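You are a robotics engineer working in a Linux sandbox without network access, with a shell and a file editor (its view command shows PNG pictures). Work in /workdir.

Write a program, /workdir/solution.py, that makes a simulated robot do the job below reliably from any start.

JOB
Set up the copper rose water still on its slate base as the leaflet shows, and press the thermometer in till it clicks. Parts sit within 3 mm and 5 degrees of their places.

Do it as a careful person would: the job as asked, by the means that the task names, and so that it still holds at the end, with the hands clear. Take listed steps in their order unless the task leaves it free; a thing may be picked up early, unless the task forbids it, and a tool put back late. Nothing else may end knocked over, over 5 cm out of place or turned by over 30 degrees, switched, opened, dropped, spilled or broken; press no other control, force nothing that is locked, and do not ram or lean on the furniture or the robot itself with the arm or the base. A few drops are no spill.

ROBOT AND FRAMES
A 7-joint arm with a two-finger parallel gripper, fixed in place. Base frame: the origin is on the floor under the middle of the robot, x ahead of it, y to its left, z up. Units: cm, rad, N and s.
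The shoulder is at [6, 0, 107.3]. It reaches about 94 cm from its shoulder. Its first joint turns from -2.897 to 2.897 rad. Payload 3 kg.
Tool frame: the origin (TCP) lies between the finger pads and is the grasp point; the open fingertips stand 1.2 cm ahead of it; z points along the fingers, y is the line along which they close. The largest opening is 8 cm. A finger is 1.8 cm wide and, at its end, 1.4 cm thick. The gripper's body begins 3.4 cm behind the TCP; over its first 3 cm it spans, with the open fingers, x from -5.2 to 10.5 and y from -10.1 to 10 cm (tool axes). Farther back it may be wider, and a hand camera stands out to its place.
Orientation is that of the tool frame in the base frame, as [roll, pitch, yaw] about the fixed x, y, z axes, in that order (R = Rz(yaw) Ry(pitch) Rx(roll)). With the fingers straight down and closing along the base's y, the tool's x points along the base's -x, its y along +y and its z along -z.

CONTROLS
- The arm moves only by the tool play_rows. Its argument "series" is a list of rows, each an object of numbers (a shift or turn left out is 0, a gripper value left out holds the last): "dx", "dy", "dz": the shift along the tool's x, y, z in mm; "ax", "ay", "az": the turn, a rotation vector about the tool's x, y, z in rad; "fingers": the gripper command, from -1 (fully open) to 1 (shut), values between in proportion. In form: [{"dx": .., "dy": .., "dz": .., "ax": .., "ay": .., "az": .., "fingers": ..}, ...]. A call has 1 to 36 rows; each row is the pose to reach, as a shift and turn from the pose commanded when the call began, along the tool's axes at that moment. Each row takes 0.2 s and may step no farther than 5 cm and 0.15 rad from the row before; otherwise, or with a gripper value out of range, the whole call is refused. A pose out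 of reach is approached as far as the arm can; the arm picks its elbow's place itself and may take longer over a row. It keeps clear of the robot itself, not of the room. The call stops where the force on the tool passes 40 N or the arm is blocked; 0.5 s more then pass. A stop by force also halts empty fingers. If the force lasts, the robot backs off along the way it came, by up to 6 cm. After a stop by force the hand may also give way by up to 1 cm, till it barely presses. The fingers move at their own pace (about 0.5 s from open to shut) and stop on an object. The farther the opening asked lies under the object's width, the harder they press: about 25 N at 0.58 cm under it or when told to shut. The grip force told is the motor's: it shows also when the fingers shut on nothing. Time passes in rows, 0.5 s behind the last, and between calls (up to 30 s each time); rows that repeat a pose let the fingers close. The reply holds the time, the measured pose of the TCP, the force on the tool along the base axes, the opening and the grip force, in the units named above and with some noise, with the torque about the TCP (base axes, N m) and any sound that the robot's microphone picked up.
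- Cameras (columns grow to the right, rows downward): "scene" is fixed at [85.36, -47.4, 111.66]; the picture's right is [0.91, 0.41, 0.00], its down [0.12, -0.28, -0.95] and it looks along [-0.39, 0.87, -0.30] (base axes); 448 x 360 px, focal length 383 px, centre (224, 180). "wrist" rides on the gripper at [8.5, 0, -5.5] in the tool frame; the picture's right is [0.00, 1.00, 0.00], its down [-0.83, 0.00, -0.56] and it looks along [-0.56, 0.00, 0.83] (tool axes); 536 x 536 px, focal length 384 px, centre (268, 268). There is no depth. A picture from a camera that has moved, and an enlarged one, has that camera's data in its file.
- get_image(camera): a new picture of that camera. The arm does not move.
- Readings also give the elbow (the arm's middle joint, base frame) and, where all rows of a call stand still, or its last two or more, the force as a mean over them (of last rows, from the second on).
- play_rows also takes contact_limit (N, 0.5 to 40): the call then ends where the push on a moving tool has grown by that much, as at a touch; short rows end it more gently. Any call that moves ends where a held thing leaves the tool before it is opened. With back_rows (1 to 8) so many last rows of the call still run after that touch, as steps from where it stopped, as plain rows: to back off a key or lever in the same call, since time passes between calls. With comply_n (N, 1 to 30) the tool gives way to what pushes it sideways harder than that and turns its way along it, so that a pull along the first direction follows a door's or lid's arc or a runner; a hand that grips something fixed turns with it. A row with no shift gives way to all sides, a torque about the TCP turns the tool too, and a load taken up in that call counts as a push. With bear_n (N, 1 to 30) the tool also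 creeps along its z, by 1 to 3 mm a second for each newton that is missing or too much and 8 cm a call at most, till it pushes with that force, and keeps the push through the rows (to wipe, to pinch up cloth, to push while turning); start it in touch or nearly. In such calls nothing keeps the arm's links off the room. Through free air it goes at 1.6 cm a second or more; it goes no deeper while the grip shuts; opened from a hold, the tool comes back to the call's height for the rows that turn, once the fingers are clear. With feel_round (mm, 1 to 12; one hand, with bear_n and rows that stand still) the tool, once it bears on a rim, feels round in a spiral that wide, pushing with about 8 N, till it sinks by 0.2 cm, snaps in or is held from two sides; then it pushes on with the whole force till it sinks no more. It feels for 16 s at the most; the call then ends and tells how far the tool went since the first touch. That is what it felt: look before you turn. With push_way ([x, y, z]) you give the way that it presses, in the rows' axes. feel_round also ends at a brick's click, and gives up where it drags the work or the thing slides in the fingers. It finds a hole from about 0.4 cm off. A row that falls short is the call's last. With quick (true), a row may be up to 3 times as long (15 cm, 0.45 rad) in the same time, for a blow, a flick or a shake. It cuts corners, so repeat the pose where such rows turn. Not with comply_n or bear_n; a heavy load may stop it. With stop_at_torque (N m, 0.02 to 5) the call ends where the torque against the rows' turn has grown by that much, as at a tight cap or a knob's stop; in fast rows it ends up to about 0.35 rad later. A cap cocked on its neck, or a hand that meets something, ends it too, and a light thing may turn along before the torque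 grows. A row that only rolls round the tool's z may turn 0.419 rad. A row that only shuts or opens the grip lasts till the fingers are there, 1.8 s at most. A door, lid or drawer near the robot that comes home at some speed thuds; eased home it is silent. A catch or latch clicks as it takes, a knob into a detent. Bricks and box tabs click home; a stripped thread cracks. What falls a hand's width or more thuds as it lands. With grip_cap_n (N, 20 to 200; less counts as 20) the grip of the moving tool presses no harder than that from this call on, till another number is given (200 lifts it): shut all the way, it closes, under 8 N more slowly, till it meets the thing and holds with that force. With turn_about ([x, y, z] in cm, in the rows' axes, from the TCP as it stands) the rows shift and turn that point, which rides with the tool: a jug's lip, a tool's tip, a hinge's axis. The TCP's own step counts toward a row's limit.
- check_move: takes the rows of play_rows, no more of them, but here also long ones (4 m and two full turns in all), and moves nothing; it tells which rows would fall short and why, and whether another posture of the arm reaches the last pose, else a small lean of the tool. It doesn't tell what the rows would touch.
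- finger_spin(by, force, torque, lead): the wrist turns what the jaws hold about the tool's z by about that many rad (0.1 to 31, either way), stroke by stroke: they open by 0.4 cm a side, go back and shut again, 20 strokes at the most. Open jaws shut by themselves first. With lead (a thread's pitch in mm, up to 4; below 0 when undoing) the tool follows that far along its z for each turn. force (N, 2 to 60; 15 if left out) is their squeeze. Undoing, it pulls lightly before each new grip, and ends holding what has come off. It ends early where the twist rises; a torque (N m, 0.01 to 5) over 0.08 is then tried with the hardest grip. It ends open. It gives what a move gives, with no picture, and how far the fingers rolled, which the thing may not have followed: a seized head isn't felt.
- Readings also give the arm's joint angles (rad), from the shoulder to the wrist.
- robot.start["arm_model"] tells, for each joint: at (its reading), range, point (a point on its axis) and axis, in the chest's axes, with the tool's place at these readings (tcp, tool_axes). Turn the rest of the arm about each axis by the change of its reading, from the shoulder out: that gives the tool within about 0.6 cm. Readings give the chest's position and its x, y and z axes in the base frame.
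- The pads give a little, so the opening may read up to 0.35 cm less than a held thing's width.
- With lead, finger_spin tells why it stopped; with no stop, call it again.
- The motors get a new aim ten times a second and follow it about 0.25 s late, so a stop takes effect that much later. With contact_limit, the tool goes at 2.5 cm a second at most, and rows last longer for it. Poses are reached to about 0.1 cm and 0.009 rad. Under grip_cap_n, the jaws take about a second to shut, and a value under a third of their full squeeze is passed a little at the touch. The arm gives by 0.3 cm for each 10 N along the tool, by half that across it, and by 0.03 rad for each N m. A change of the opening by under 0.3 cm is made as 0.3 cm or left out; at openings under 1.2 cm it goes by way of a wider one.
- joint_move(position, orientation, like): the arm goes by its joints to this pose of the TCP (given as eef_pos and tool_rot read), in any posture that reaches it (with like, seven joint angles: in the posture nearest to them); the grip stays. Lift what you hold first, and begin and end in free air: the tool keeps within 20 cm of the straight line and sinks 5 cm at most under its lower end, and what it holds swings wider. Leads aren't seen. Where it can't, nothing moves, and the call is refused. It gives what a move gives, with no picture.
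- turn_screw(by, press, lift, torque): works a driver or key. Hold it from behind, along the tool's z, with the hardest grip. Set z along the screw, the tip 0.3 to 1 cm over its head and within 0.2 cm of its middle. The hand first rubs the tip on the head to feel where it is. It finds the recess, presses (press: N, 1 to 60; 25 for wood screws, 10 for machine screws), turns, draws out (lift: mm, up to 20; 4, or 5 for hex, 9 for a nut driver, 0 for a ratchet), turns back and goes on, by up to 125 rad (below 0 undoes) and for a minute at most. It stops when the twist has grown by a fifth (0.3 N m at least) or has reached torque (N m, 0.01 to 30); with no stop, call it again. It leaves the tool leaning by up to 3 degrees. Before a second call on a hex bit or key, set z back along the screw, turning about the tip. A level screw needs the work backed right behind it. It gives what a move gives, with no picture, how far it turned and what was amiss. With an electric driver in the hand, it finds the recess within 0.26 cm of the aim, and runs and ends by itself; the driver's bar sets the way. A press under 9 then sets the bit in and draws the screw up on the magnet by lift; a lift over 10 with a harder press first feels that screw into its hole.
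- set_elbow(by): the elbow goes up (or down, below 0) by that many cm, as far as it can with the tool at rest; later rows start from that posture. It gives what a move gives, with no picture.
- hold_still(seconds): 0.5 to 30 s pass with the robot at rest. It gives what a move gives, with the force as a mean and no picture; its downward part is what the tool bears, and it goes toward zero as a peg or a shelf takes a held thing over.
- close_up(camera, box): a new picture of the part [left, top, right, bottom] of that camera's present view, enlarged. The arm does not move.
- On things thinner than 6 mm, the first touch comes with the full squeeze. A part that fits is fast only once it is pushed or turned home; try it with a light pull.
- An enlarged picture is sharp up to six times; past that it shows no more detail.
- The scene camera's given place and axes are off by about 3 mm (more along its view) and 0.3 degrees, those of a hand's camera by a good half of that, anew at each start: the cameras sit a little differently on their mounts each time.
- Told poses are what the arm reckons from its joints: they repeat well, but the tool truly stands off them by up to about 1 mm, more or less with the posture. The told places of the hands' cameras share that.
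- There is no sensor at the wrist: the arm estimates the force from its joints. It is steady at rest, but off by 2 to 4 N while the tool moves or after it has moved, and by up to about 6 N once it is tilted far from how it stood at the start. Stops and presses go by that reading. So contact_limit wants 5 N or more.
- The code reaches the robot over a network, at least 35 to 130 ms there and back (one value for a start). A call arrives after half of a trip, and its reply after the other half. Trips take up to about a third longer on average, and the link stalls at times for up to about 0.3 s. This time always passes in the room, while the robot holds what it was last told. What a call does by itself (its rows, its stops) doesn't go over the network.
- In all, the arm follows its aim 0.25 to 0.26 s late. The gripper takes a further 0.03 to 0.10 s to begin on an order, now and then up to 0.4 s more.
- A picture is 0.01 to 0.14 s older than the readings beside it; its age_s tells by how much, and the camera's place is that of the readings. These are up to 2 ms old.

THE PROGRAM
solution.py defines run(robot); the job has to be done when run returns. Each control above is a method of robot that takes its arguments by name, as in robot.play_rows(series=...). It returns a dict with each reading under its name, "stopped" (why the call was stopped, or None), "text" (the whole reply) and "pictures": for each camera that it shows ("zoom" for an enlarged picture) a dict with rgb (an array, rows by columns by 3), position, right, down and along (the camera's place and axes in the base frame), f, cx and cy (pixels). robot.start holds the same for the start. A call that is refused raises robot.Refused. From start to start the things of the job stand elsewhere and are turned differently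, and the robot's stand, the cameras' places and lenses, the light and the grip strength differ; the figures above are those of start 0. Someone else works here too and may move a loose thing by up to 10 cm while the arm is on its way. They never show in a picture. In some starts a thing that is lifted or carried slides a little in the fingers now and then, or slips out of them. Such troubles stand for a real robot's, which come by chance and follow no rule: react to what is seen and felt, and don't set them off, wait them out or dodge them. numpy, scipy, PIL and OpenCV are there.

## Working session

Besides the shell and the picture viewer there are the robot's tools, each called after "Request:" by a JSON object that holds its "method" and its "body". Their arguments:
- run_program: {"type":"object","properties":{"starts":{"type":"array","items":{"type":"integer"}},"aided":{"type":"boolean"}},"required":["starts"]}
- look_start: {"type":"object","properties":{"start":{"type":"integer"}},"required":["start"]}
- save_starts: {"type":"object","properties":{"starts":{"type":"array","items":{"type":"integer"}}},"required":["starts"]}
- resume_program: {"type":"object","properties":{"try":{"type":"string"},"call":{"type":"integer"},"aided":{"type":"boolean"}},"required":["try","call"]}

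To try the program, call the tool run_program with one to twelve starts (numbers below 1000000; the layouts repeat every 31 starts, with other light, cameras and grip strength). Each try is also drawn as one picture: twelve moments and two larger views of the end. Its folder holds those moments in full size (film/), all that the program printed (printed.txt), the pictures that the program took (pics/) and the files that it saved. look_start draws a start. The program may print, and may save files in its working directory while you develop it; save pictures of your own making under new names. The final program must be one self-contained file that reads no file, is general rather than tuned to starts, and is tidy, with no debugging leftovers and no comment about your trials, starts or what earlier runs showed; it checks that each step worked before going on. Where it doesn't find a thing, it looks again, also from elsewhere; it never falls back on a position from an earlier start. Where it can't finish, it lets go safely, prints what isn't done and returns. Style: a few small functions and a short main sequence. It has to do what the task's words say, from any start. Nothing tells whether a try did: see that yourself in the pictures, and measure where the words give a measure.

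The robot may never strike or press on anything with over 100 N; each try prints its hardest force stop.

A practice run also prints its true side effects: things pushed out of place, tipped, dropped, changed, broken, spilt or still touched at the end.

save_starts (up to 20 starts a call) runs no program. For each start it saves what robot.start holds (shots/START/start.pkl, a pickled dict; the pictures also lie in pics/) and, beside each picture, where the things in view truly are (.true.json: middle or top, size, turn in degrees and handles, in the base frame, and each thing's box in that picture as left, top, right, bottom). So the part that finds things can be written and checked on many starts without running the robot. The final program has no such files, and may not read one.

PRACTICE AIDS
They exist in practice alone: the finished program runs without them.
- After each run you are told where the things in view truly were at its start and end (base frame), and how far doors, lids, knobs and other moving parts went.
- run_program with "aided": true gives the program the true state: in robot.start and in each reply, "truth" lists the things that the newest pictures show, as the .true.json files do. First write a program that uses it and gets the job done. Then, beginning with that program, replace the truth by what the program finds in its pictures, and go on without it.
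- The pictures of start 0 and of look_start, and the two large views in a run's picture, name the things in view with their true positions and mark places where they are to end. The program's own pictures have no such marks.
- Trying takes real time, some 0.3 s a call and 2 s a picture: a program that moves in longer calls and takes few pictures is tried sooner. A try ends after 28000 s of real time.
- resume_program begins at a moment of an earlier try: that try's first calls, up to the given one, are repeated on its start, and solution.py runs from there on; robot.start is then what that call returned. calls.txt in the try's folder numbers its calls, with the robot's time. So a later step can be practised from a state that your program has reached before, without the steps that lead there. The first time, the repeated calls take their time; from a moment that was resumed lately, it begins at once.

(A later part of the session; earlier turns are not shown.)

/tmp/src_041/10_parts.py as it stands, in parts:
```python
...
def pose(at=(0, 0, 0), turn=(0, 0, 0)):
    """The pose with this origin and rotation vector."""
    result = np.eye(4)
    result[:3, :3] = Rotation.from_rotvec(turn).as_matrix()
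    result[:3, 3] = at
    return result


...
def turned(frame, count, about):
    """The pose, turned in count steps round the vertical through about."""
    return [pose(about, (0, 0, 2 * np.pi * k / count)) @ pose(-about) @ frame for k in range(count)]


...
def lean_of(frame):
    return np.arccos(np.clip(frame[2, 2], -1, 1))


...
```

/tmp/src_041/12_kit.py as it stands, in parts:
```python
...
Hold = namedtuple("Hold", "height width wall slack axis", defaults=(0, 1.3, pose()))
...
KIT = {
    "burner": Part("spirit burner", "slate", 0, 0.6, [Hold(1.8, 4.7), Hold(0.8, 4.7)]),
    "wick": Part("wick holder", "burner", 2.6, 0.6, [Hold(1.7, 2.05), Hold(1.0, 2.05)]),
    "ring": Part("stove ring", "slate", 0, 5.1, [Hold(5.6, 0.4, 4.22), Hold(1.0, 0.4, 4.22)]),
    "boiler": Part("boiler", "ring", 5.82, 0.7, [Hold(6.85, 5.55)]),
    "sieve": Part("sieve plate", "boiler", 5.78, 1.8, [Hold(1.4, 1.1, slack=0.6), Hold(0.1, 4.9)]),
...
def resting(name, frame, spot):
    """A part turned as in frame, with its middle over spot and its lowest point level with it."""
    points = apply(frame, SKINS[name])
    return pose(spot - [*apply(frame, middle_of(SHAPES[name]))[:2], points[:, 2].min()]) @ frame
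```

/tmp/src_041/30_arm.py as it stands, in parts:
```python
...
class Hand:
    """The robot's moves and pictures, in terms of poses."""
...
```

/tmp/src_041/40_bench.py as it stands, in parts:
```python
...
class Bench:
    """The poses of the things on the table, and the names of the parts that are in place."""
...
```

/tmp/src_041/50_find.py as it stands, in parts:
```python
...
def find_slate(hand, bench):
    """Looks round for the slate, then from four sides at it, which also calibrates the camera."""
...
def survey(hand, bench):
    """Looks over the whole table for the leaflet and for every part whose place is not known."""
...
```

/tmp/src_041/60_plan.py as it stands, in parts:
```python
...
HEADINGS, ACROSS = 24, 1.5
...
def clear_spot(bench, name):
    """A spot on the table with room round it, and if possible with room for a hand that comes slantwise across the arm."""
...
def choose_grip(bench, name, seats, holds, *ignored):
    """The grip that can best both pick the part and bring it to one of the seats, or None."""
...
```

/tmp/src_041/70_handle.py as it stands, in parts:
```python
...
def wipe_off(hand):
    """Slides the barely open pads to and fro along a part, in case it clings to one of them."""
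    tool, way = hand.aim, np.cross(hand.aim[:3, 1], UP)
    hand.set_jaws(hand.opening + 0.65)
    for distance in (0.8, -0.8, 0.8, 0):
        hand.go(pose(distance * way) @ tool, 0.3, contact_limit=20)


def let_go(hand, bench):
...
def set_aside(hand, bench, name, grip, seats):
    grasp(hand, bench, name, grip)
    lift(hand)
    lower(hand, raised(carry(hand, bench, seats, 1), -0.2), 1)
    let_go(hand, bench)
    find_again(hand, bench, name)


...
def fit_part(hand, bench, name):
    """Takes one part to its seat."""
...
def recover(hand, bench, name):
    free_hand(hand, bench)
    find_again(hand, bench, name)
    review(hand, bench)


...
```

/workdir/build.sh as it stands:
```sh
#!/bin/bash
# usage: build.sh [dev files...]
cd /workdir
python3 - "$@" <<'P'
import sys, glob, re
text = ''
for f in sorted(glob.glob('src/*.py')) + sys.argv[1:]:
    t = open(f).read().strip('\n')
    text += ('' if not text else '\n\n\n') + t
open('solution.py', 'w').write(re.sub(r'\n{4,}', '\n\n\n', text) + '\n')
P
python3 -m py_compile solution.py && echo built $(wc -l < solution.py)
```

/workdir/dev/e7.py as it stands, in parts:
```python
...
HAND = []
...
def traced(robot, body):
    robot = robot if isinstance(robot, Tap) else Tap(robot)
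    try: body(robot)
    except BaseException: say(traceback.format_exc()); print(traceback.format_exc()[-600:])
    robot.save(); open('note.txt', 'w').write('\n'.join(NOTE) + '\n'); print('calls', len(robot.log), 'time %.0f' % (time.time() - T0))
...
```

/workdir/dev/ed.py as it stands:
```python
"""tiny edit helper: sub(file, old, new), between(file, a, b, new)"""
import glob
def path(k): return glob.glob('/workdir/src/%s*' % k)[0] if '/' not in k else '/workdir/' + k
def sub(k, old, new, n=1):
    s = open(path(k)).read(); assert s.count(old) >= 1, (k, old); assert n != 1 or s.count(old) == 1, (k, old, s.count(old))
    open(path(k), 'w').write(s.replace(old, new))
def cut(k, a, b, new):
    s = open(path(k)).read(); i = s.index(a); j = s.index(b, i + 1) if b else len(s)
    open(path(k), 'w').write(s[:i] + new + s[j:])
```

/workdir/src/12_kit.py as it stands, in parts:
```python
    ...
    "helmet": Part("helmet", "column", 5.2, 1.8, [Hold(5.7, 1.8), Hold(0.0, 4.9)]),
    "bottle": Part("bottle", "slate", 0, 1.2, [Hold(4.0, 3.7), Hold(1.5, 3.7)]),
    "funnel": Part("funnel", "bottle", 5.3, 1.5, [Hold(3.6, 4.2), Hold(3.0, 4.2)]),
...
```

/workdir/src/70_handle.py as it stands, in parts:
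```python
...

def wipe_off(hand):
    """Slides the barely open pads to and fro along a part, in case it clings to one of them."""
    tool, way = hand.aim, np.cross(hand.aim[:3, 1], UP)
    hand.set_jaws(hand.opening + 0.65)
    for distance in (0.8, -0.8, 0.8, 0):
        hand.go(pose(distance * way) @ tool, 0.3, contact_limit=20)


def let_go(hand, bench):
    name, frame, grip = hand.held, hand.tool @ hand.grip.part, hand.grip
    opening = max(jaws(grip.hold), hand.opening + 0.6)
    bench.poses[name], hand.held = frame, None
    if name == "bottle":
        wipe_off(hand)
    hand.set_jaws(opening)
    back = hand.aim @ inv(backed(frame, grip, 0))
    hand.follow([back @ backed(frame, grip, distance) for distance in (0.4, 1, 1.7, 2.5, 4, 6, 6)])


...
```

Request:
{"method": "run_program", "body": {"starts": [229,228], "aided": true}}

```text
start 229: the program ran to its end; ended at 1242 s after 793 calls; force stops 0; side effects: none; picture: runs/045_start229/film.png
truly, at the start (base frame, cm): spirit burner middle [17.4, 38.2, 75.6], turned 90.0 degrees; wick holder middle [29.5, 27.4, 77.7], turned -45.0 degrees; stove ring middle [23.5, 47.8, 77.3], turned -44.0 degrees; copper boiler middle [33.4, 60.1, 77.8], turned -133.0 degrees; sieve plate middle [22.6, 30.3, 74.9], turned 22.0 degrees; copper column middle [18.5, 76.2, 77.1], turned -179.0 degrees; petal basket middle [6.7, 48.0, 76.8], turned 166.0 degrees; copper helmet middle [13.2, 56.8, 77.1], turned 72.0 degrees; rose water bottle middle [51.7, -1.1, 77.4], turned 106.0 degrees; steel funnel middle [37.8, 11.6, 76.0], turned 24.0 degrees; tripod middle [69.6, 22.6, 80.2], turned 138.0 degrees; cooler pot middle [58.0, 14.0, 77.9], turned -18.0 degrees; cooling coil middle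 [44.3, 17.7, 79.7], turned 40.0 degrees; cooler lid middle [78.9, 13.0, 75.1], turned -123.0 degrees; swan neck pipe middle [37.0, 28.5, 78.5], turned -45.0 degrees; dial thermometer middle [60.0, -0.3, 75.3], turned 18.0 degrees
truly, at the end (base frame, cm): spirit burner middle [17.4, 38.2, 75.6], turned 90.0 degrees; wick holder middle [29.5, 27.4, 77.7], turned -45.0 degrees; stove ring middle [23.5, 47.8, 77.3], turned -44.0 degrees; copper boiler middle [33.4, 60.1, 77.8], turned -133.0 degrees; sieve plate middle [22.6, 30.3, 74.9], turned 22.0 degrees; copper column middle [18.5, 76.2, 77.1], turned -179.0 degrees; petal basket middle [6.7, 48.0, 76.8], turned 166.0 degrees; copper helmet middle [13.2, 56.8, 77.1], turned 72.0 degrees; rose water bottle middle [51.7, -1.0, 77.4], turned -66.0 degrees; steel funnel middle [37.8, 11.6, 76.0], turned 24.0 degrees; tripod middle [69.6, 22.6, 80.2], turned 138.0 degrees; cooler pot middle [58.0, 14.0, 77.9], turned -18.0 degrees; cooling coil middle [44.3, 17.7, 79.7], turned 40.0 degrees; cooler lid middle [78.9, 13.0, 75.1], turned -123.0 degrees; swan neck pipe middle [37.0, 28.5, 78.5], turned -45.0 degrees; dial thermometer middle [60.0, -0.3, 75.3], turned 18.0 degrees
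50 7:ok(6) 7:ok(6)
calls 793 time 1155

start 228: the program ran to its end; ended at 1325 s after 820 calls; force stops 1, the hardest at 40 N; side effects: none; picture: runs/045_start228/film.png
truly, at the start (base frame, cm): spirit burner middle [37.7, 66.9, 75.6], turned 140.0 degrees; wick holder middle [26.0, 38.0, 77.7], turned -45.0 degrees; stove ring middle [27.9, 71.0, 77.3], turned -138.0 degrees; copper boiler middle [32.8, 82.7, 77.8], turned -129.0 degrees; sieve plate middle [17.7, 48.3, 74.9], turned 76.0 degrees; copper column middle [20.7, 79.3, 77.1], turned -19.0 degrees; petal basket middle [6.0, 59.3, 76.8], turned -160.0 degrees; copper helmet middle [17.1, 65.6, 77.1], turned -158.0 degrees; rose water bottle middle [60.6, 8.7, 77.4], turned 32.0 degrees; steel funnel middle [51.9, 55.6, 76.0], turned 37.0 degrees; tripod middle [73.9, 26.7, 80.2], turned -76.0 degrees; cooler pot middle [55.2, 26.3, 77.9], turned -53.0 degrees; cooling coil middle [39.6, 26.7, 79.7], turned -48.0 degrees; cooler lid middle [46.8, 18.2, 75.1], turned -31.0 degrees; swan neck pipe middle [33.4, 39.1, 78.5], turned -45.0 degrees; dial thermometer middle [58.1, 17.1, 75.3], turned 80.0 degrees
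truly, at the end (base frame, cm): spirit burner middle [37.7, 66.9, 75.6], turned 140.0 degrees; wick holder middle [26.0, 38.0, 77.7], turned -45.0 degrees; stove ring middle [27.9, 71.0, 77.3], turned -138.0 degrees; copper boiler middle [32.8, 82.7, 77.8], turned -129.0 degrees; sieve plate middle [17.7, 48.3, 74.9], turned 76.0 degrees; copper column middle [20.7, 79.3, 77.1], turned -19.0 degrees; petal basket middle [6.0, 59.3, 76.8], turned -160.0 degrees; copper helmet middle [17.1, 65.6, 77.1], turned -158.0 degrees; rose water bottle middle [60.6, 8.8, 77.4], turned 0.0 degrees; steel funnel middle [51.9, 55.6, 76.0], turned 37.0 degrees; tripod middle [73.9, 26.7, 80.2], turned -76.0 degrees; cooler pot middle [55.2, 26.3, 77.9], turned -53.0 degrees; cooling coil middle [39.6, 26.7, 79.7], turned -48.0 degrees; cooler lid middle [46.8, 18.2, 75.1], turned -31.0 degrees; swan neck pipe middle [33.4, 39.1, 78.5], turned -45.0 degrees; dial thermometer middle [58.1, 17.1, 75.3], turned 80.0 degrees
50 T:it can't be made out in the fingers 7:ok(6) T:it slipped out of the fingers 7:ok(6) 7:ok(6) 7:ok(6)
calls 820 time 1240
```

```bash
cd /workdir && grep -n -B4 -A8 "TROUBLE" runs/045_start228/note.txt | cut -c1-170 | head -40; cat dev/mc.py | head -60; python3 - <<'E'
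import pickle, numpy as np
L = pickle.load(open('runs/045_start228/log.pkl', 'rb'))
for e in L:
    s = e['state']
    if s['stopped'] and 'passed its limit' in s['stopped'] and 'pic' not in e: print(e['n'], e['name'], e['rows'], e['kw'], np.round(s['eef_pos'], 2), s['grip_width'], s['stopped'][:80])
E
```

```text
1- SURVEY#19 
2- plan lean 0->0 tilt 0 hold 6.7 pick 0.0 seat 0.0 1s
3- see#37 0.65 d[-0.05 -0.04  0.  ] e[-0.04 -0.02 -0.02] t0/0.1
4- grip#43 w1.77 d[ 0.  0. -0.][ 0. -0.  0.] e[0.07 0.03 8.  ] t0/0.1
5: TROUBLE#43 it can't be made out in the fingers
6- lower#48 h1.11 touch
7- HUNT#63 bottle [60.7  8.7 74. ] 0.59 e[ 0.03  0.03 -0.07] t0/0.1 4s
8- plan lean 0->0 tilt 0 hold 6.7 pick 0.0 seat 0.0 1s
9- see#65 0.64 d[-0.05 -0.04  0.08] e[-0.01  0.    0.01] t0/0.2
10- grip#71 w1.69 d[0.03 0.03 0.03][ 0.01 -0.    0.01] e[-0.07  0.02 -0.02] t0/0.5
11- grip#73 w1.69 d[ 0.01 -0.02 -0.02][-0.   -0.   -0.01] e[-0.08 -0.04 -0.  ] t0/0.2
12- lower#75 h0.03 
13- see#78 0.65 d[ 0.07 -0.    0.09] e[ 0.01 -0.04  0.07] t0/0.1
--
140- lower#394 h0.01 touch
141- see#397 0.64 d[0.06 0.08 0.05] e[-0.04  0.    0.03] t0/0.0
142- plan lean 0->0 tilt 0 hold 6.7 pick 0.0 seat 0.0 0s
143- see#399 0.64 d[-0.04 -0.01  0.03] e[-0.07 -0.01  0.01] t0/0.0
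144: TROUBLE#403 it slipped out of the fingers
145- HUNT#418 bottle [60.6  8.8 74. ] 0.58 e[-0.    0.02 -0.09] t0/0.2 5s
146- plan lean 0->0 tilt 0 hold 6.7 pick 0.0 seat 0.0 1s
147- see#420 0.63 d[-0.04 -0.01  0.1 ] e[-0.05  0.03  0.01] t0/0.2
148- grip#426 w1.63 d[ 0.04  0.02 -0.01][ 0.   -0.   -0.01] e[-0.06 -0.03  0.04] t0/0.3
149- grip#428 w1.63 d[ 0.02  0.03 -0.03][ 0. -0. -0.] e[-0.03 -0.11 -0.01] t0/0.1
150- lower#430 h0.05 
151- see#433 0.65 d[-0.01 -0.03  0.06] e[-0.06 -0.07  0.05] t0/0.2
152- plan lean 0->0 tilt 0 hold 6.7 pick 0.0 seat 0.0 0s
"""mc.py k n names... : planner on displaced / tumbled parts"""
exec(open('/workdir/dev/tb.py').read())
def case(s, name, lean, seed=0):
    rng = np.random.default_rng([s, list(KIT).index(name), int(lean * 100), seed]); b = layout(s)
    if name not in b.poses: return
    p0 = b.poses[name][:3, 3]; upto(b, name); gaps = b.gauge(name, table=-np.inf)
    for _ in range(200):
        a, r = rng.uniform(0, 2 * np.pi), rng.uniform(3, 10)
        f = resting(name, pose(turn=(0, 0, rng.uniform(0, 6.3))) @ pose(turn=(0, lean, 0)), np.r_[p0[:2] + r * np.array([np.cos(a), np.sin(a)]), TABLE])
        pts = apply(f, SKINS[name][::5]); loc = apply(inv(b.poses['slate']), pts)
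        if gaps(np.insert(pts, 3, 0, 1)).min() > 0.45 and loc[:, 1].min() > -25.5 and (apply(inv(b.poses['leaflet']), pts)[:, 1].max() < 0 or np.abs(apply(inv(b.poses['leaflet']), pts)[:, 0]).min() > 21.5):
            b.poses[name] = f; return b
def set_aside(hand, b, name, grip, seats):
    c, seat = best_seat(name, seats, grip, b.gauge(name)); out.append('%s->%.0f(h%.1f t%.0f)' % (name, np.degrees(lean_of(seat)), grip.hold.height, 180 - np.degrees(lean_of(grip.part))))
    if lean_of(seat) > 0.01 and lean_of(seat) < 3:
        lean = settle(name, seat) if name not in TURNS else 1.59 if name == 'pipe' else 0 if lean_of(seat) < 1 else 1.44
        seat = resting(name, tipped(seat, lean), np.r_[apply(seat, middle_of(SHAPES[name]))[:2], TABLE])
    b.poses[name] = seat
if __name__ == '__main__':
  i = 0
  for s in range(31):
    for a in sys.argv[3:]:
        name, lean = a.split(':'); i += 1
        if (i + s) % int(sys.argv[2]) != int(sys.argv[1]): continue
        b = case(s, name, np.radians(float(lean))); t = time.time()
        if b: print(s, a, apply(inv(b.poses['slate']), apply(b.poses[name], middle_of(SHAPES[name])))[:2].round(1), solve(b, name), '%.0fs' % (time.time() - t), flush=True)
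40 play_rows 1 {'grip_cap_n': 25} [60.56  8.72 80.96] 1.76 stopped in row 1: the force on the tool passed its limit at 40 N (the readings a
```

```bash
cd /workdir && python3 - <<'E'
import pickle, numpy as np
for r in ('044_start229', '044_start230', '045_start228', '045_start229', '042_start229', '042_start230'):
    L = pickle.load(open('runs/%s/log.pkl' % r, 'rb')); R = []
    for i, e in enumerate(L):
        if 'grip_cap_n' in e['kw'] and L[i - 1]['state']['grip_width'] < 4:
            z = L[i - 1]['state']['eef_pos'][2]; z -= 74 if z < 81.8 else 75.8
            R.append((z - 1.2, e['state']['ft_force'][2] - L[i - 1]['state']['ft_force'][2], e['state']['eef_pos'][2] - L[i - 1]['state']['eef_pos'][2], bool(e['state']['stopped'])))
    R = np.array(R); print(r, len(R), 'tip', np.percentile(R[:, 0], [0, 10, 50, 90, 100]).round(2), 'stops at', R[R[:, 3] > 0, 0].round(2))
    o = np.argsort(R[:, 0]); print('   lowest', R[o[:6], :3].round(2).tolist())
E
```

```text
044_start229 71 tip [5.59 5.68 5.74 5.82 5.85] stops at [5.71]
   lowest [[5.59, 3.6, 0.14], [5.62, 2.9, 0.12], [5.64, 1.6, 0.1], [5.64, 0.1, 0.1], [5.66, -0.1, 0.06], [5.67, 0.9, 0.05]]
044_start230 45 tip [5.6  5.68 5.74 5.83 5.85] stops at [5.71]
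   lowest [[5.6, 2.4, 0.15], [5.65, 1.6, 0.09], [5.67, 3.5, 0.11], [5.68, 2.0, 0.08], [5.68, 0.8, 0.07], [5.68, 1.0, 0.04]]
045_start228 50 tip [5.71 5.75 5.79 5.82 5.87] stops at [5.71]
   lowest [[5.71, 0.9, 0.05], [5.73, 0.1, 0.02], [5.74, -0.2, 0.03], [5.74, -0.2, 0.02], [5.74, 0.0, 0.01], [5.75, -0.1, 0.01]]
045_start229 50 tip [5.72 5.77 5.81 5.84 5.88] stops at []
   lowest [[5.72, -1.2, 0.01], [5.73, 0.1, 0.01], [5.76, 0.0, 0.01], [5.76, 0.1, 0.0], [5.76, 2.5, 0.0], [5.77, -0.3, 0.0]]
042_start229 14 tip [5.76 5.78 5.82 5.85 5.89] stops at []
   lowest [[5.76, 0.2, 0.0], [5.78, 0.2, 0.0], [5.79, 0.1, 0.01], [5.8, 0.2, 0.0], [5.81, 0.0, -0.01], [5.82, -0.1, 0.0]]
042_start230 14 tip [5.73 5.74 5.79 5.83 5.84] stops at []
   lowest [[5.73, -0.3, 0.02], [5.74, 0.0, 0.01], [5.75, 0.0, 0.01], [5.75, 0.1, 0.0], [5.76, 0.0, 0.01], [5.78, 0.2, 0.0]]
```

```bash
cd /workdir && cat dev/tb.py | head -50; python3 - <<'E'
exec(open('dev/ed.py').read())
sub('12', '[Hold(4.0, 3.7), Hold(1.5, 3.7)]', '[Hold(6.8, 1.75), Hold(4.0, 3.7), Hold(1.5, 3.7)]')
cut('70', 'def wipe_off(hand):', 'def let_go(', '')
sub('70', '''    if name == "bottle":
        wipe_off(hand)
''', '')
E
./build.sh; (timeout 500 python3 dev/mc.py 0 2 bottle:0 bottle:90 > /tmp/a0.txt 2>&1 &) ; timeout 500 python3 dev/mc.py 1 2 bottle:0 bottle:90 > /tmp/a1.txt 2>&1; sleep 20; sort -k2,2 -k1,1n /tmp/a0.txt /tmp/a1.txt | cut -c1-150
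```

```text
"""benches from the truth text of run replies"""
exec(open('/workdir/dev/p4.py').read().split("F, poses, mount")[0])
import json
TITLES = dict(zip(['spirit burner', 'wick holder', 'stove ring', 'copper boiler', 'sieve plate', 'copper column', 'petal basket', 'copper helmet', 'rose water bottle', 'steel funnel', 'tripod', 'cooler pot', 'cooling coil', 'cooler lid', 'swan neck pipe', 'dial thermometer'], KIT))
def layout(s):
    T = {t['name']: t for f in sorted(glob.glob('/workdir/shots/%d/pics/*.true.json' % (s % 31))) for t in json.load(open(f))['things']}
    t = T['swan neck pipe']; S = pose((*t['centre'][:2], SLATE_TOP), (0, 0, np.radians(t['yaw']))) @ pose((0.27, 10.47, 0))
    b = Bench(); b.poses = dict(slate=S, leaflet=S @ pose((0, 21, -1.8)))
    for k, t in T.items():
        if k in TITLES: b.poses[TITLES[k]] = pose((*t['centre'][:2], t['foot_top_z'][0]), (0, 0, np.radians(t['yaw'])))
    return b
def upto(b, name):
    for n in KIT:
        if n == name: break
        b.poses[n] = seat_of(b, n); b.done.append(n)
    return b
def why(name, frame, grip, gaps):
    tool, hand = frame @ inv(grip.part), hand_balls(jaws(grip.hold))
    if tool[2, 2] > -0.35: return 'flat'
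    for d in (0, 1.5, 3.5, 6, 9):
        balls = robot_balls(backed(frame, grip, d), hand)
        if balls is None: return 'reach%g' % d
        room = gaps(balls) / np.minimum(1.5 * balls[:, 3], 3)
        own = SURFACES[name].query(apply(inv(frame), balls[:, :3]), distance_upper_bound=3)[0] - balls[:, 3]
        if room.min() < 0.1: k = room.argmin(); return 'room%.2f%s' % (room.min(), apply(inv(tool), balls[k, :3]).round(1).tolist())
        if own.min() < 0.1: k = own.argmin(); return 'own%.2f%s' % (own.min(), apply(inv(tool), balls[k, :3]).round(1).tolist())
    return 'ok'
built 1357
0 bottle:0 [25.   0.8] ['direct t0'] 0s
1 bottle:0 [ 14.8 -11.1] ['direct t0'] 0s
2 bottle:0 [ 12.3 -12.6] ['direct t0'] 0s
3 bottle:0 [ 45.6 -14.3] ['direct t0'] 0s
4 bottle:0 [ 23.5 -19. ] ['direct t0'] 0s
5 bottle:0 [ 21.5 -20.4] ['direct t0'] 0s
6 bottle:0 [47.5 -8.9] ['direct t20'] 0s
7 bottle:0 [ 44.7 -19.8] ['direct t0'] 0s
8 bottle:0 [ 3.9 17.7] ['direct t0'] 0s
9 bottle:0 [ 21.2 -14.7] ['direct t0'] 0s
10 bottle:0 [53. -9.] ['direct t0'] 0s
11 bottle:0 [ 43.5 -16.9] ['direct t0'] 0s
12 bottle:0 [ 23.3 -22.9] ['direct t0'] 0s
13 bottle:0 [16.7 -5.4] ['direct t0'] 0s
14 bottle:0 [ 20.4 -10.1] ['direct t0'] 0s
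15 bottle:0 [24.9 -3.9] ['direct t20'] 0s
16 bottle:0 [17.  16.8] ['direct t0'] 0s
17 bottle:0 [ 22.4 -13.9] ['direct t0'] 0s
18 bottle:0 [31.  13.1] ['direct t0'] 0s
19 bottle:0 [32.3 -6.9] ['direct t0'] 0s
20 bottle:0 [32.4 -3. ] ['direct t0'] 0s
21 bottle:0 [ 11.8 -11. ] ['direct t0'] 0s
22 bottle:0 [23.8 -2.1] ['direct t0'] 0s
23 bottle:0 [ 20.7 -13.1] ['direct t0'] 0s
24 bottle:0 [16.7 -1.4] ['direct t0'] 0s
25 bottle:0 [41.9 -9.9] ['direct t0'] 0s
26 bottle:0 [ 33.  -19.2] ['direct t0'] 0s
27 bottle:0 [21.8 -6.8] ['direct t0'] 0s
28 bottle:0 [ 43.  -18.1] ['direct t0'] 0s
29 bottle:0 [43.8 -9.7] ['direct t0'] 1s
30 bottle:0 [27.5 -9.3] ['direct t0'] 0s
0 bottle:90 [36.2  0.1] ['direct t60'] 0s
1 bottle:90 [ 14.7 -20.9] ['bottle->90(h1.5 t80)', 'direct t50'] 5s
2 bottle:90 [ 15.3 -18.2] ['bottle->90(h1.5 t60)', 'direct t40'] 6s
3 bottle:90 [ 28.3 -21.1] ['bottle->90(h1.5 t80)', 'direct t40'] 6s
4 bottle:90 [ 15.9 -20. ] ['bottle->90(h6.8 t60)', 'direct t40'] 6s
5 bottle:90 [ 18.8 -20.7] ['direct t60'] 1s
6 bottle:90 [46.1  2.7] ['direct t60'] 1s
7 bottle:90 [ 47.1 -16. ] ['direct t40'] 0s
8 bottle:90 [ 1.1 14.8] ['direct t60'] 1s
9 bottle:90 [ 17.9 -12.9] ['bottle->90(h1.5 t90)', 'direct t40'] 6s
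10 bottle:90 [43.5 -2.1] ['bottle->0(h4.0 t60)', 'direct t0'] 2s
11 bottle:90 [44.3 -6.3] ['bottle->90(h1.5 t60)', 'direct t40'] 5s
12 bottle:90 [ 21.9 -20. ] ['bottle->90(h1.5 t80)', 'direct t40'] 6s
13 bottle:90 [17.8 -7. ] ['bottle->90(h4.0 t70)', 'direct t40'] 5s
14 bottle:90 [ 14.5 -18.8] ['bottle->90(h1.5 t80)', 'direct t50'] 5s
15 bottle:90 [ 20.2 -13.6] ['bottle->90(h6.8 t70)', 'direct t30'] 6s
16 bottle:90 [13.5 14.2] ['bottle->90(h1.5 t60)', 'direct t40'] 7s
17 bottle:90 [19.8 -4.8] ['bottle->90(h6.8 t70)', 'direct t50'] 5s
18 bottle:90 [34.   3.6] ['direct t60'] 1s
19 bottle:90 [37.3 -8.2] ['direct t40'] 1s
20 bottle:90 [41.1 -8.5] ['bottle->90(h1.5 t80)', 'direct t40'] 6s
21 bottle:90 [ 24.4 -17.8] ['pot->0(h6.5 t0)', 'direct t60'] 22s
22 bottle:90 [ 18.8 -12. ] ['bottle->90(h6.8 t80)', 'direct t40'] 5s
23 bottle:90 [ 18.3 -21.1] ['direct t50'] 1s
24 bottle:90 [19.3 -1.7] ['bottle->90(h6.8 t100)', 'direct t40'] 6s
25 bottle:90 [ 41.  -16.5] ['bottle->90(h6.8 t70)', 'direct t40'] 6s
26 bottle:90 [ 17.2 -15.2] ['bottle->90(h1.5 t80)', 'direct t40'] 6s
27 bottle:90 [ 16.9 -15.6] ['direct t50'] 0s
28 bottle:90 [ 44.1 -14.5] ['direct t50'] 0s
29 bottle:90 [ 45.3 -15.1] ['direct t50'] 1s
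30 bottle:90 [19.5 -9.3] ['bottle->90(h1.5 t70)', 'direct t40'] 4s
```

```bash
cd /workdir && cat > dev/x7.py <<'E'
def body(robot):
    hand, bench = Hand(robot), Bench(); HAND[:] = [hand]
    find_slate(hand, bench); survey(hand, bench); res = []; rng = np.random.default_rng(1); n = 'bottle'
    for k in range(6):
        try:
            spot = clear_spot(bench, n); allseats = turned(resting(n, pose(turn=(0, np.pi / 2, 0)), spot), HEADINGS, spot)
            for i in rng.permutation(HEADINGS):
                if grip := choose_grip(bench, n, [allseats[i]], KIT[n].holds[:1]): break
            set_aside(hand, bench, n, grip, [allseats[i]]); res.append('| laid %.0f:' % np.degrees(lean_of(bench.poses[n])))
        except Trouble as t: res.append('| T(%s)' % t); recover(hand, bench, n)
        for _ in range(6):
            try: fit_part(hand, bench, n)
            except Trouble as t: res.append('T(%s)' % t); recover(hand, bench, n)
            if n in bench.done: res.append('ok'); bench.done.remove(n); break
    print(*res)
def run(robot): traced(robot, body)
E
./build.sh dev/log.py dev/e7.py dev/x7.py
```

```text
built 1478
```

Request:
{"method": "run_program", "body": {"starts": [229,226], "aided": true}}

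```text
start 229: the program ran to its end; ended at 707 s after 312 calls; force stops 0; side effects: none; picture: runs/046_start229/film.png
truly, at the start (base frame, cm): spirit burner middle [17.4, 38.2, 75.6], turned 90.0 degrees; wick holder middle [29.5, 27.4, 77.7], turned -45.0 degrees; stove ring middle [23.5, 47.8, 77.3], turned -44.0 degrees; copper boiler middle [33.4, 60.1, 77.8], turned -133.0 degrees; sieve plate middle [22.6, 30.3, 74.9], turned 22.0 degrees; copper column middle [18.5, 76.2, 77.1], turned -179.0 degrees; petal basket middle [6.7, 48.0, 76.8], turned 166.0 degrees; copper helmet middle [13.2, 56.8, 77.1], turned 72.0 degrees; rose water bottle middle [51.7, -1.1, 77.4], turned 106.0 degrees; steel funnel middle [37.8, 11.6, 76.0], turned 24.0 degrees; tripod middle [69.6, 22.6, 80.2], turned 138.0 degrees; cooler pot middle [58.0, 14.0, 77.9], turned -18.0 degrees; cooling coil middle [44.3, 17.7, 79.7], turned 40.0 degrees; cooler lid middle [78.9, 13.0, 75.1], turned -123.0 degrees; swan neck pipe middle [37.0, 28.5, 78.5], turned -45.0 degrees; dial thermometer middle [60.0, -0.3, 75.3], turned 18.0 degrees
truly, at the end (base frame, cm): spirit burner middle [17.4, 38.2, 75.6], turned 90.0 degrees; wick holder middle [29.5, 27.4, 77.7], turned -45.0 degrees; stove ring middle [23.5, 47.8, 77.3], turned -44.0 degrees; copper boiler middle [33.4, 60.1, 77.8], turned -133.0 degrees; sieve plate middle [22.6, 30.3, 74.9], turned 22.0 degrees; copper column middle [18.5, 76.2, 77.1], turned -179.0 degrees; petal basket middle [6.7, 48.0, 76.8], turned 166.0 degrees; copper helmet middle [13.2, 56.8, 77.1], turned 72.0 degrees; rose water bottle middle [50.0, 30.3, 79.2], turned 137.0 degrees; steel funnel middle [37.8, 11.6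, 76.0], turned 24.0 degrees; tripod middle [69.6, 22.6, 80.2], turned 138.0 degrees; cooler pot middle [58.0, 14.0, 77.9], turned -18.0 degrees; cooling coil middle [44.3, 17.7, 79.7], turned 40.0 degrees; cooler lid middle [78.9, 13.0, 75.1], turned -123.0 degrees; swan neck pipe middle [37.0, 28.5, 78.5], turned -45.0 degrees; dial thermometer middle [60.0, -0.3, 75.3], turned 18.0 degrees
| laid 91: ok | laid 90: ok | laid 91: ok | laid 91: ok | laid 90: ok | laid 90: ok
calls 312 time 666

start 226: the program ran to its end; ended at 815 s after 371 calls; force stops 0; side effects: none; picture: runs/046_start226/film.png
truly, at the start (base frame, cm): spirit burner middle [51.9, -7.3, 75.6], turned 145.0 degrees; wick holder middle [41.6, -22.5, 77.7], turned -135.0 degrees; stove ring middle [85.9, -35.4, 77.3], turned 119.0 degrees; copper boiler middle [73.4, -29.4, 77.8], turned 131.0 degrees; sieve plate middle [54.4, -16.5, 74.9], turned -52.0 degrees; copper column middle [65.5, -15.4, 77.1], turned -29.0 degrees; petal basket middle [67.9, 0.5, 76.8], turned 160.0 degrees; copper helmet middle [82.8, -4.5, 77.1], turned -128.0 degrees; rose water bottle middle [32.5, -37.5, 77.4], turned 112.0 degrees; steel funnel middle [33.3, -22.3, 76.0], turned 81.0 degrees; tripod middle [41.8, -62.3, 80.2], turned 174.0 degrees; cooler pot middle [29.9, -54.0, 77.9], turned 1.0 degrees; cooling coil middle [66.9, -42.0, 79.7], turned 22.0 degrees; cooler lid middle [12.1, -60.7, 75.1], turned 85.0 degrees; swan neck pipe middle [42.6, -29.9, 78.5], turned -135.0 degrees; dial thermometer middle [26.0, -33.1, 75.3], turned 99.0 degrees
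truly, at the end (base frame, cm): spirit burner middle [51.9, -7.3, 75.6], turned 145.0 degrees; wick holder middle [41.6, -22.5, 77.7], turned -135.0 degrees; stove ring middle [85.9, -35.4, 77.3], turned 119.0 degrees; copper boiler middle [73.4, -29.4, 77.8], turned 131.0 degrees; sieve plate middle [54.4, -16.5, 74.9], turned -52.0 degrees; copper column middle [65.5, -15.4, 77.1], turned -29.0 degrees; petal basket middle [67.9, 0.5, 76.8], turned 160.0 degrees; copper helmet middle [82.8, -4.5, 77.1], turned -128.0 degrees; rose water bottle middle [44.5, -42.9, 79.2], turned 115.0 degrees; steel funnel middle [33.3, -22.3, 76.0], turned 81.0 degrees; tripod middle [41.8, -62.3, 80.2], turned 174.0 degrees; cooler pot middle [29.9, -54.0, 77.9], turned 1.0 degrees; cooling coil middle [66.9, -42.0, 79.7], turned 22.0 degrees; cooler lid middle [12.1, -60.7, 75.1], turned 85.0 degrees; swan neck pipe middle [42.6, -29.9, 78.5], turned -135.0 degrees; dial thermometer middle [26.0, -33.1, 75.3], turned 99.0 degrees
| laid 90: ok | laid 90: ok | laid 90: T(it is not where it was) ok | laid 90: ok | laid 90: ok | laid 90: ok
calls 371 time 738
```

```bash
cd /workdir && ./build.sh && diff solution.py /tmp/final_041.py; cp solution.py /tmp/final_047.py; rm -rf /tmp/src_047; cp -r src /tmp/src_047
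```

```text
built 1357
197c197
<     "bottle": Part("bottle", "slate", 0, 1.2, [Hold(6.8, 1.75), Hold(4.0, 3.7), Hold(1.5, 3.7)]),
---
>     "bottle": Part("bottle", "slate", 0, 1.2, [Hold(4.0, 3.7), Hold(1.5, 3.7)]),
1218a1219,1226
> def wipe_off(hand):
>     """Slides the barely open pads to and fro along a part, in case it clings to one of them."""
>     tool, way = hand.aim, np.cross(hand.aim[:3, 1], UP)
>     hand.set_jaws(hand.opening + 0.65)
>     for distance in (0.8, -0.8, 0.8, 0):
>         hand.go(pose(distance * way) @ tool, 0.3, contact_limit=20)
> 
> 
1222a1231,1232
>     if name == "bottle":
>         wipe_off(hand)
```

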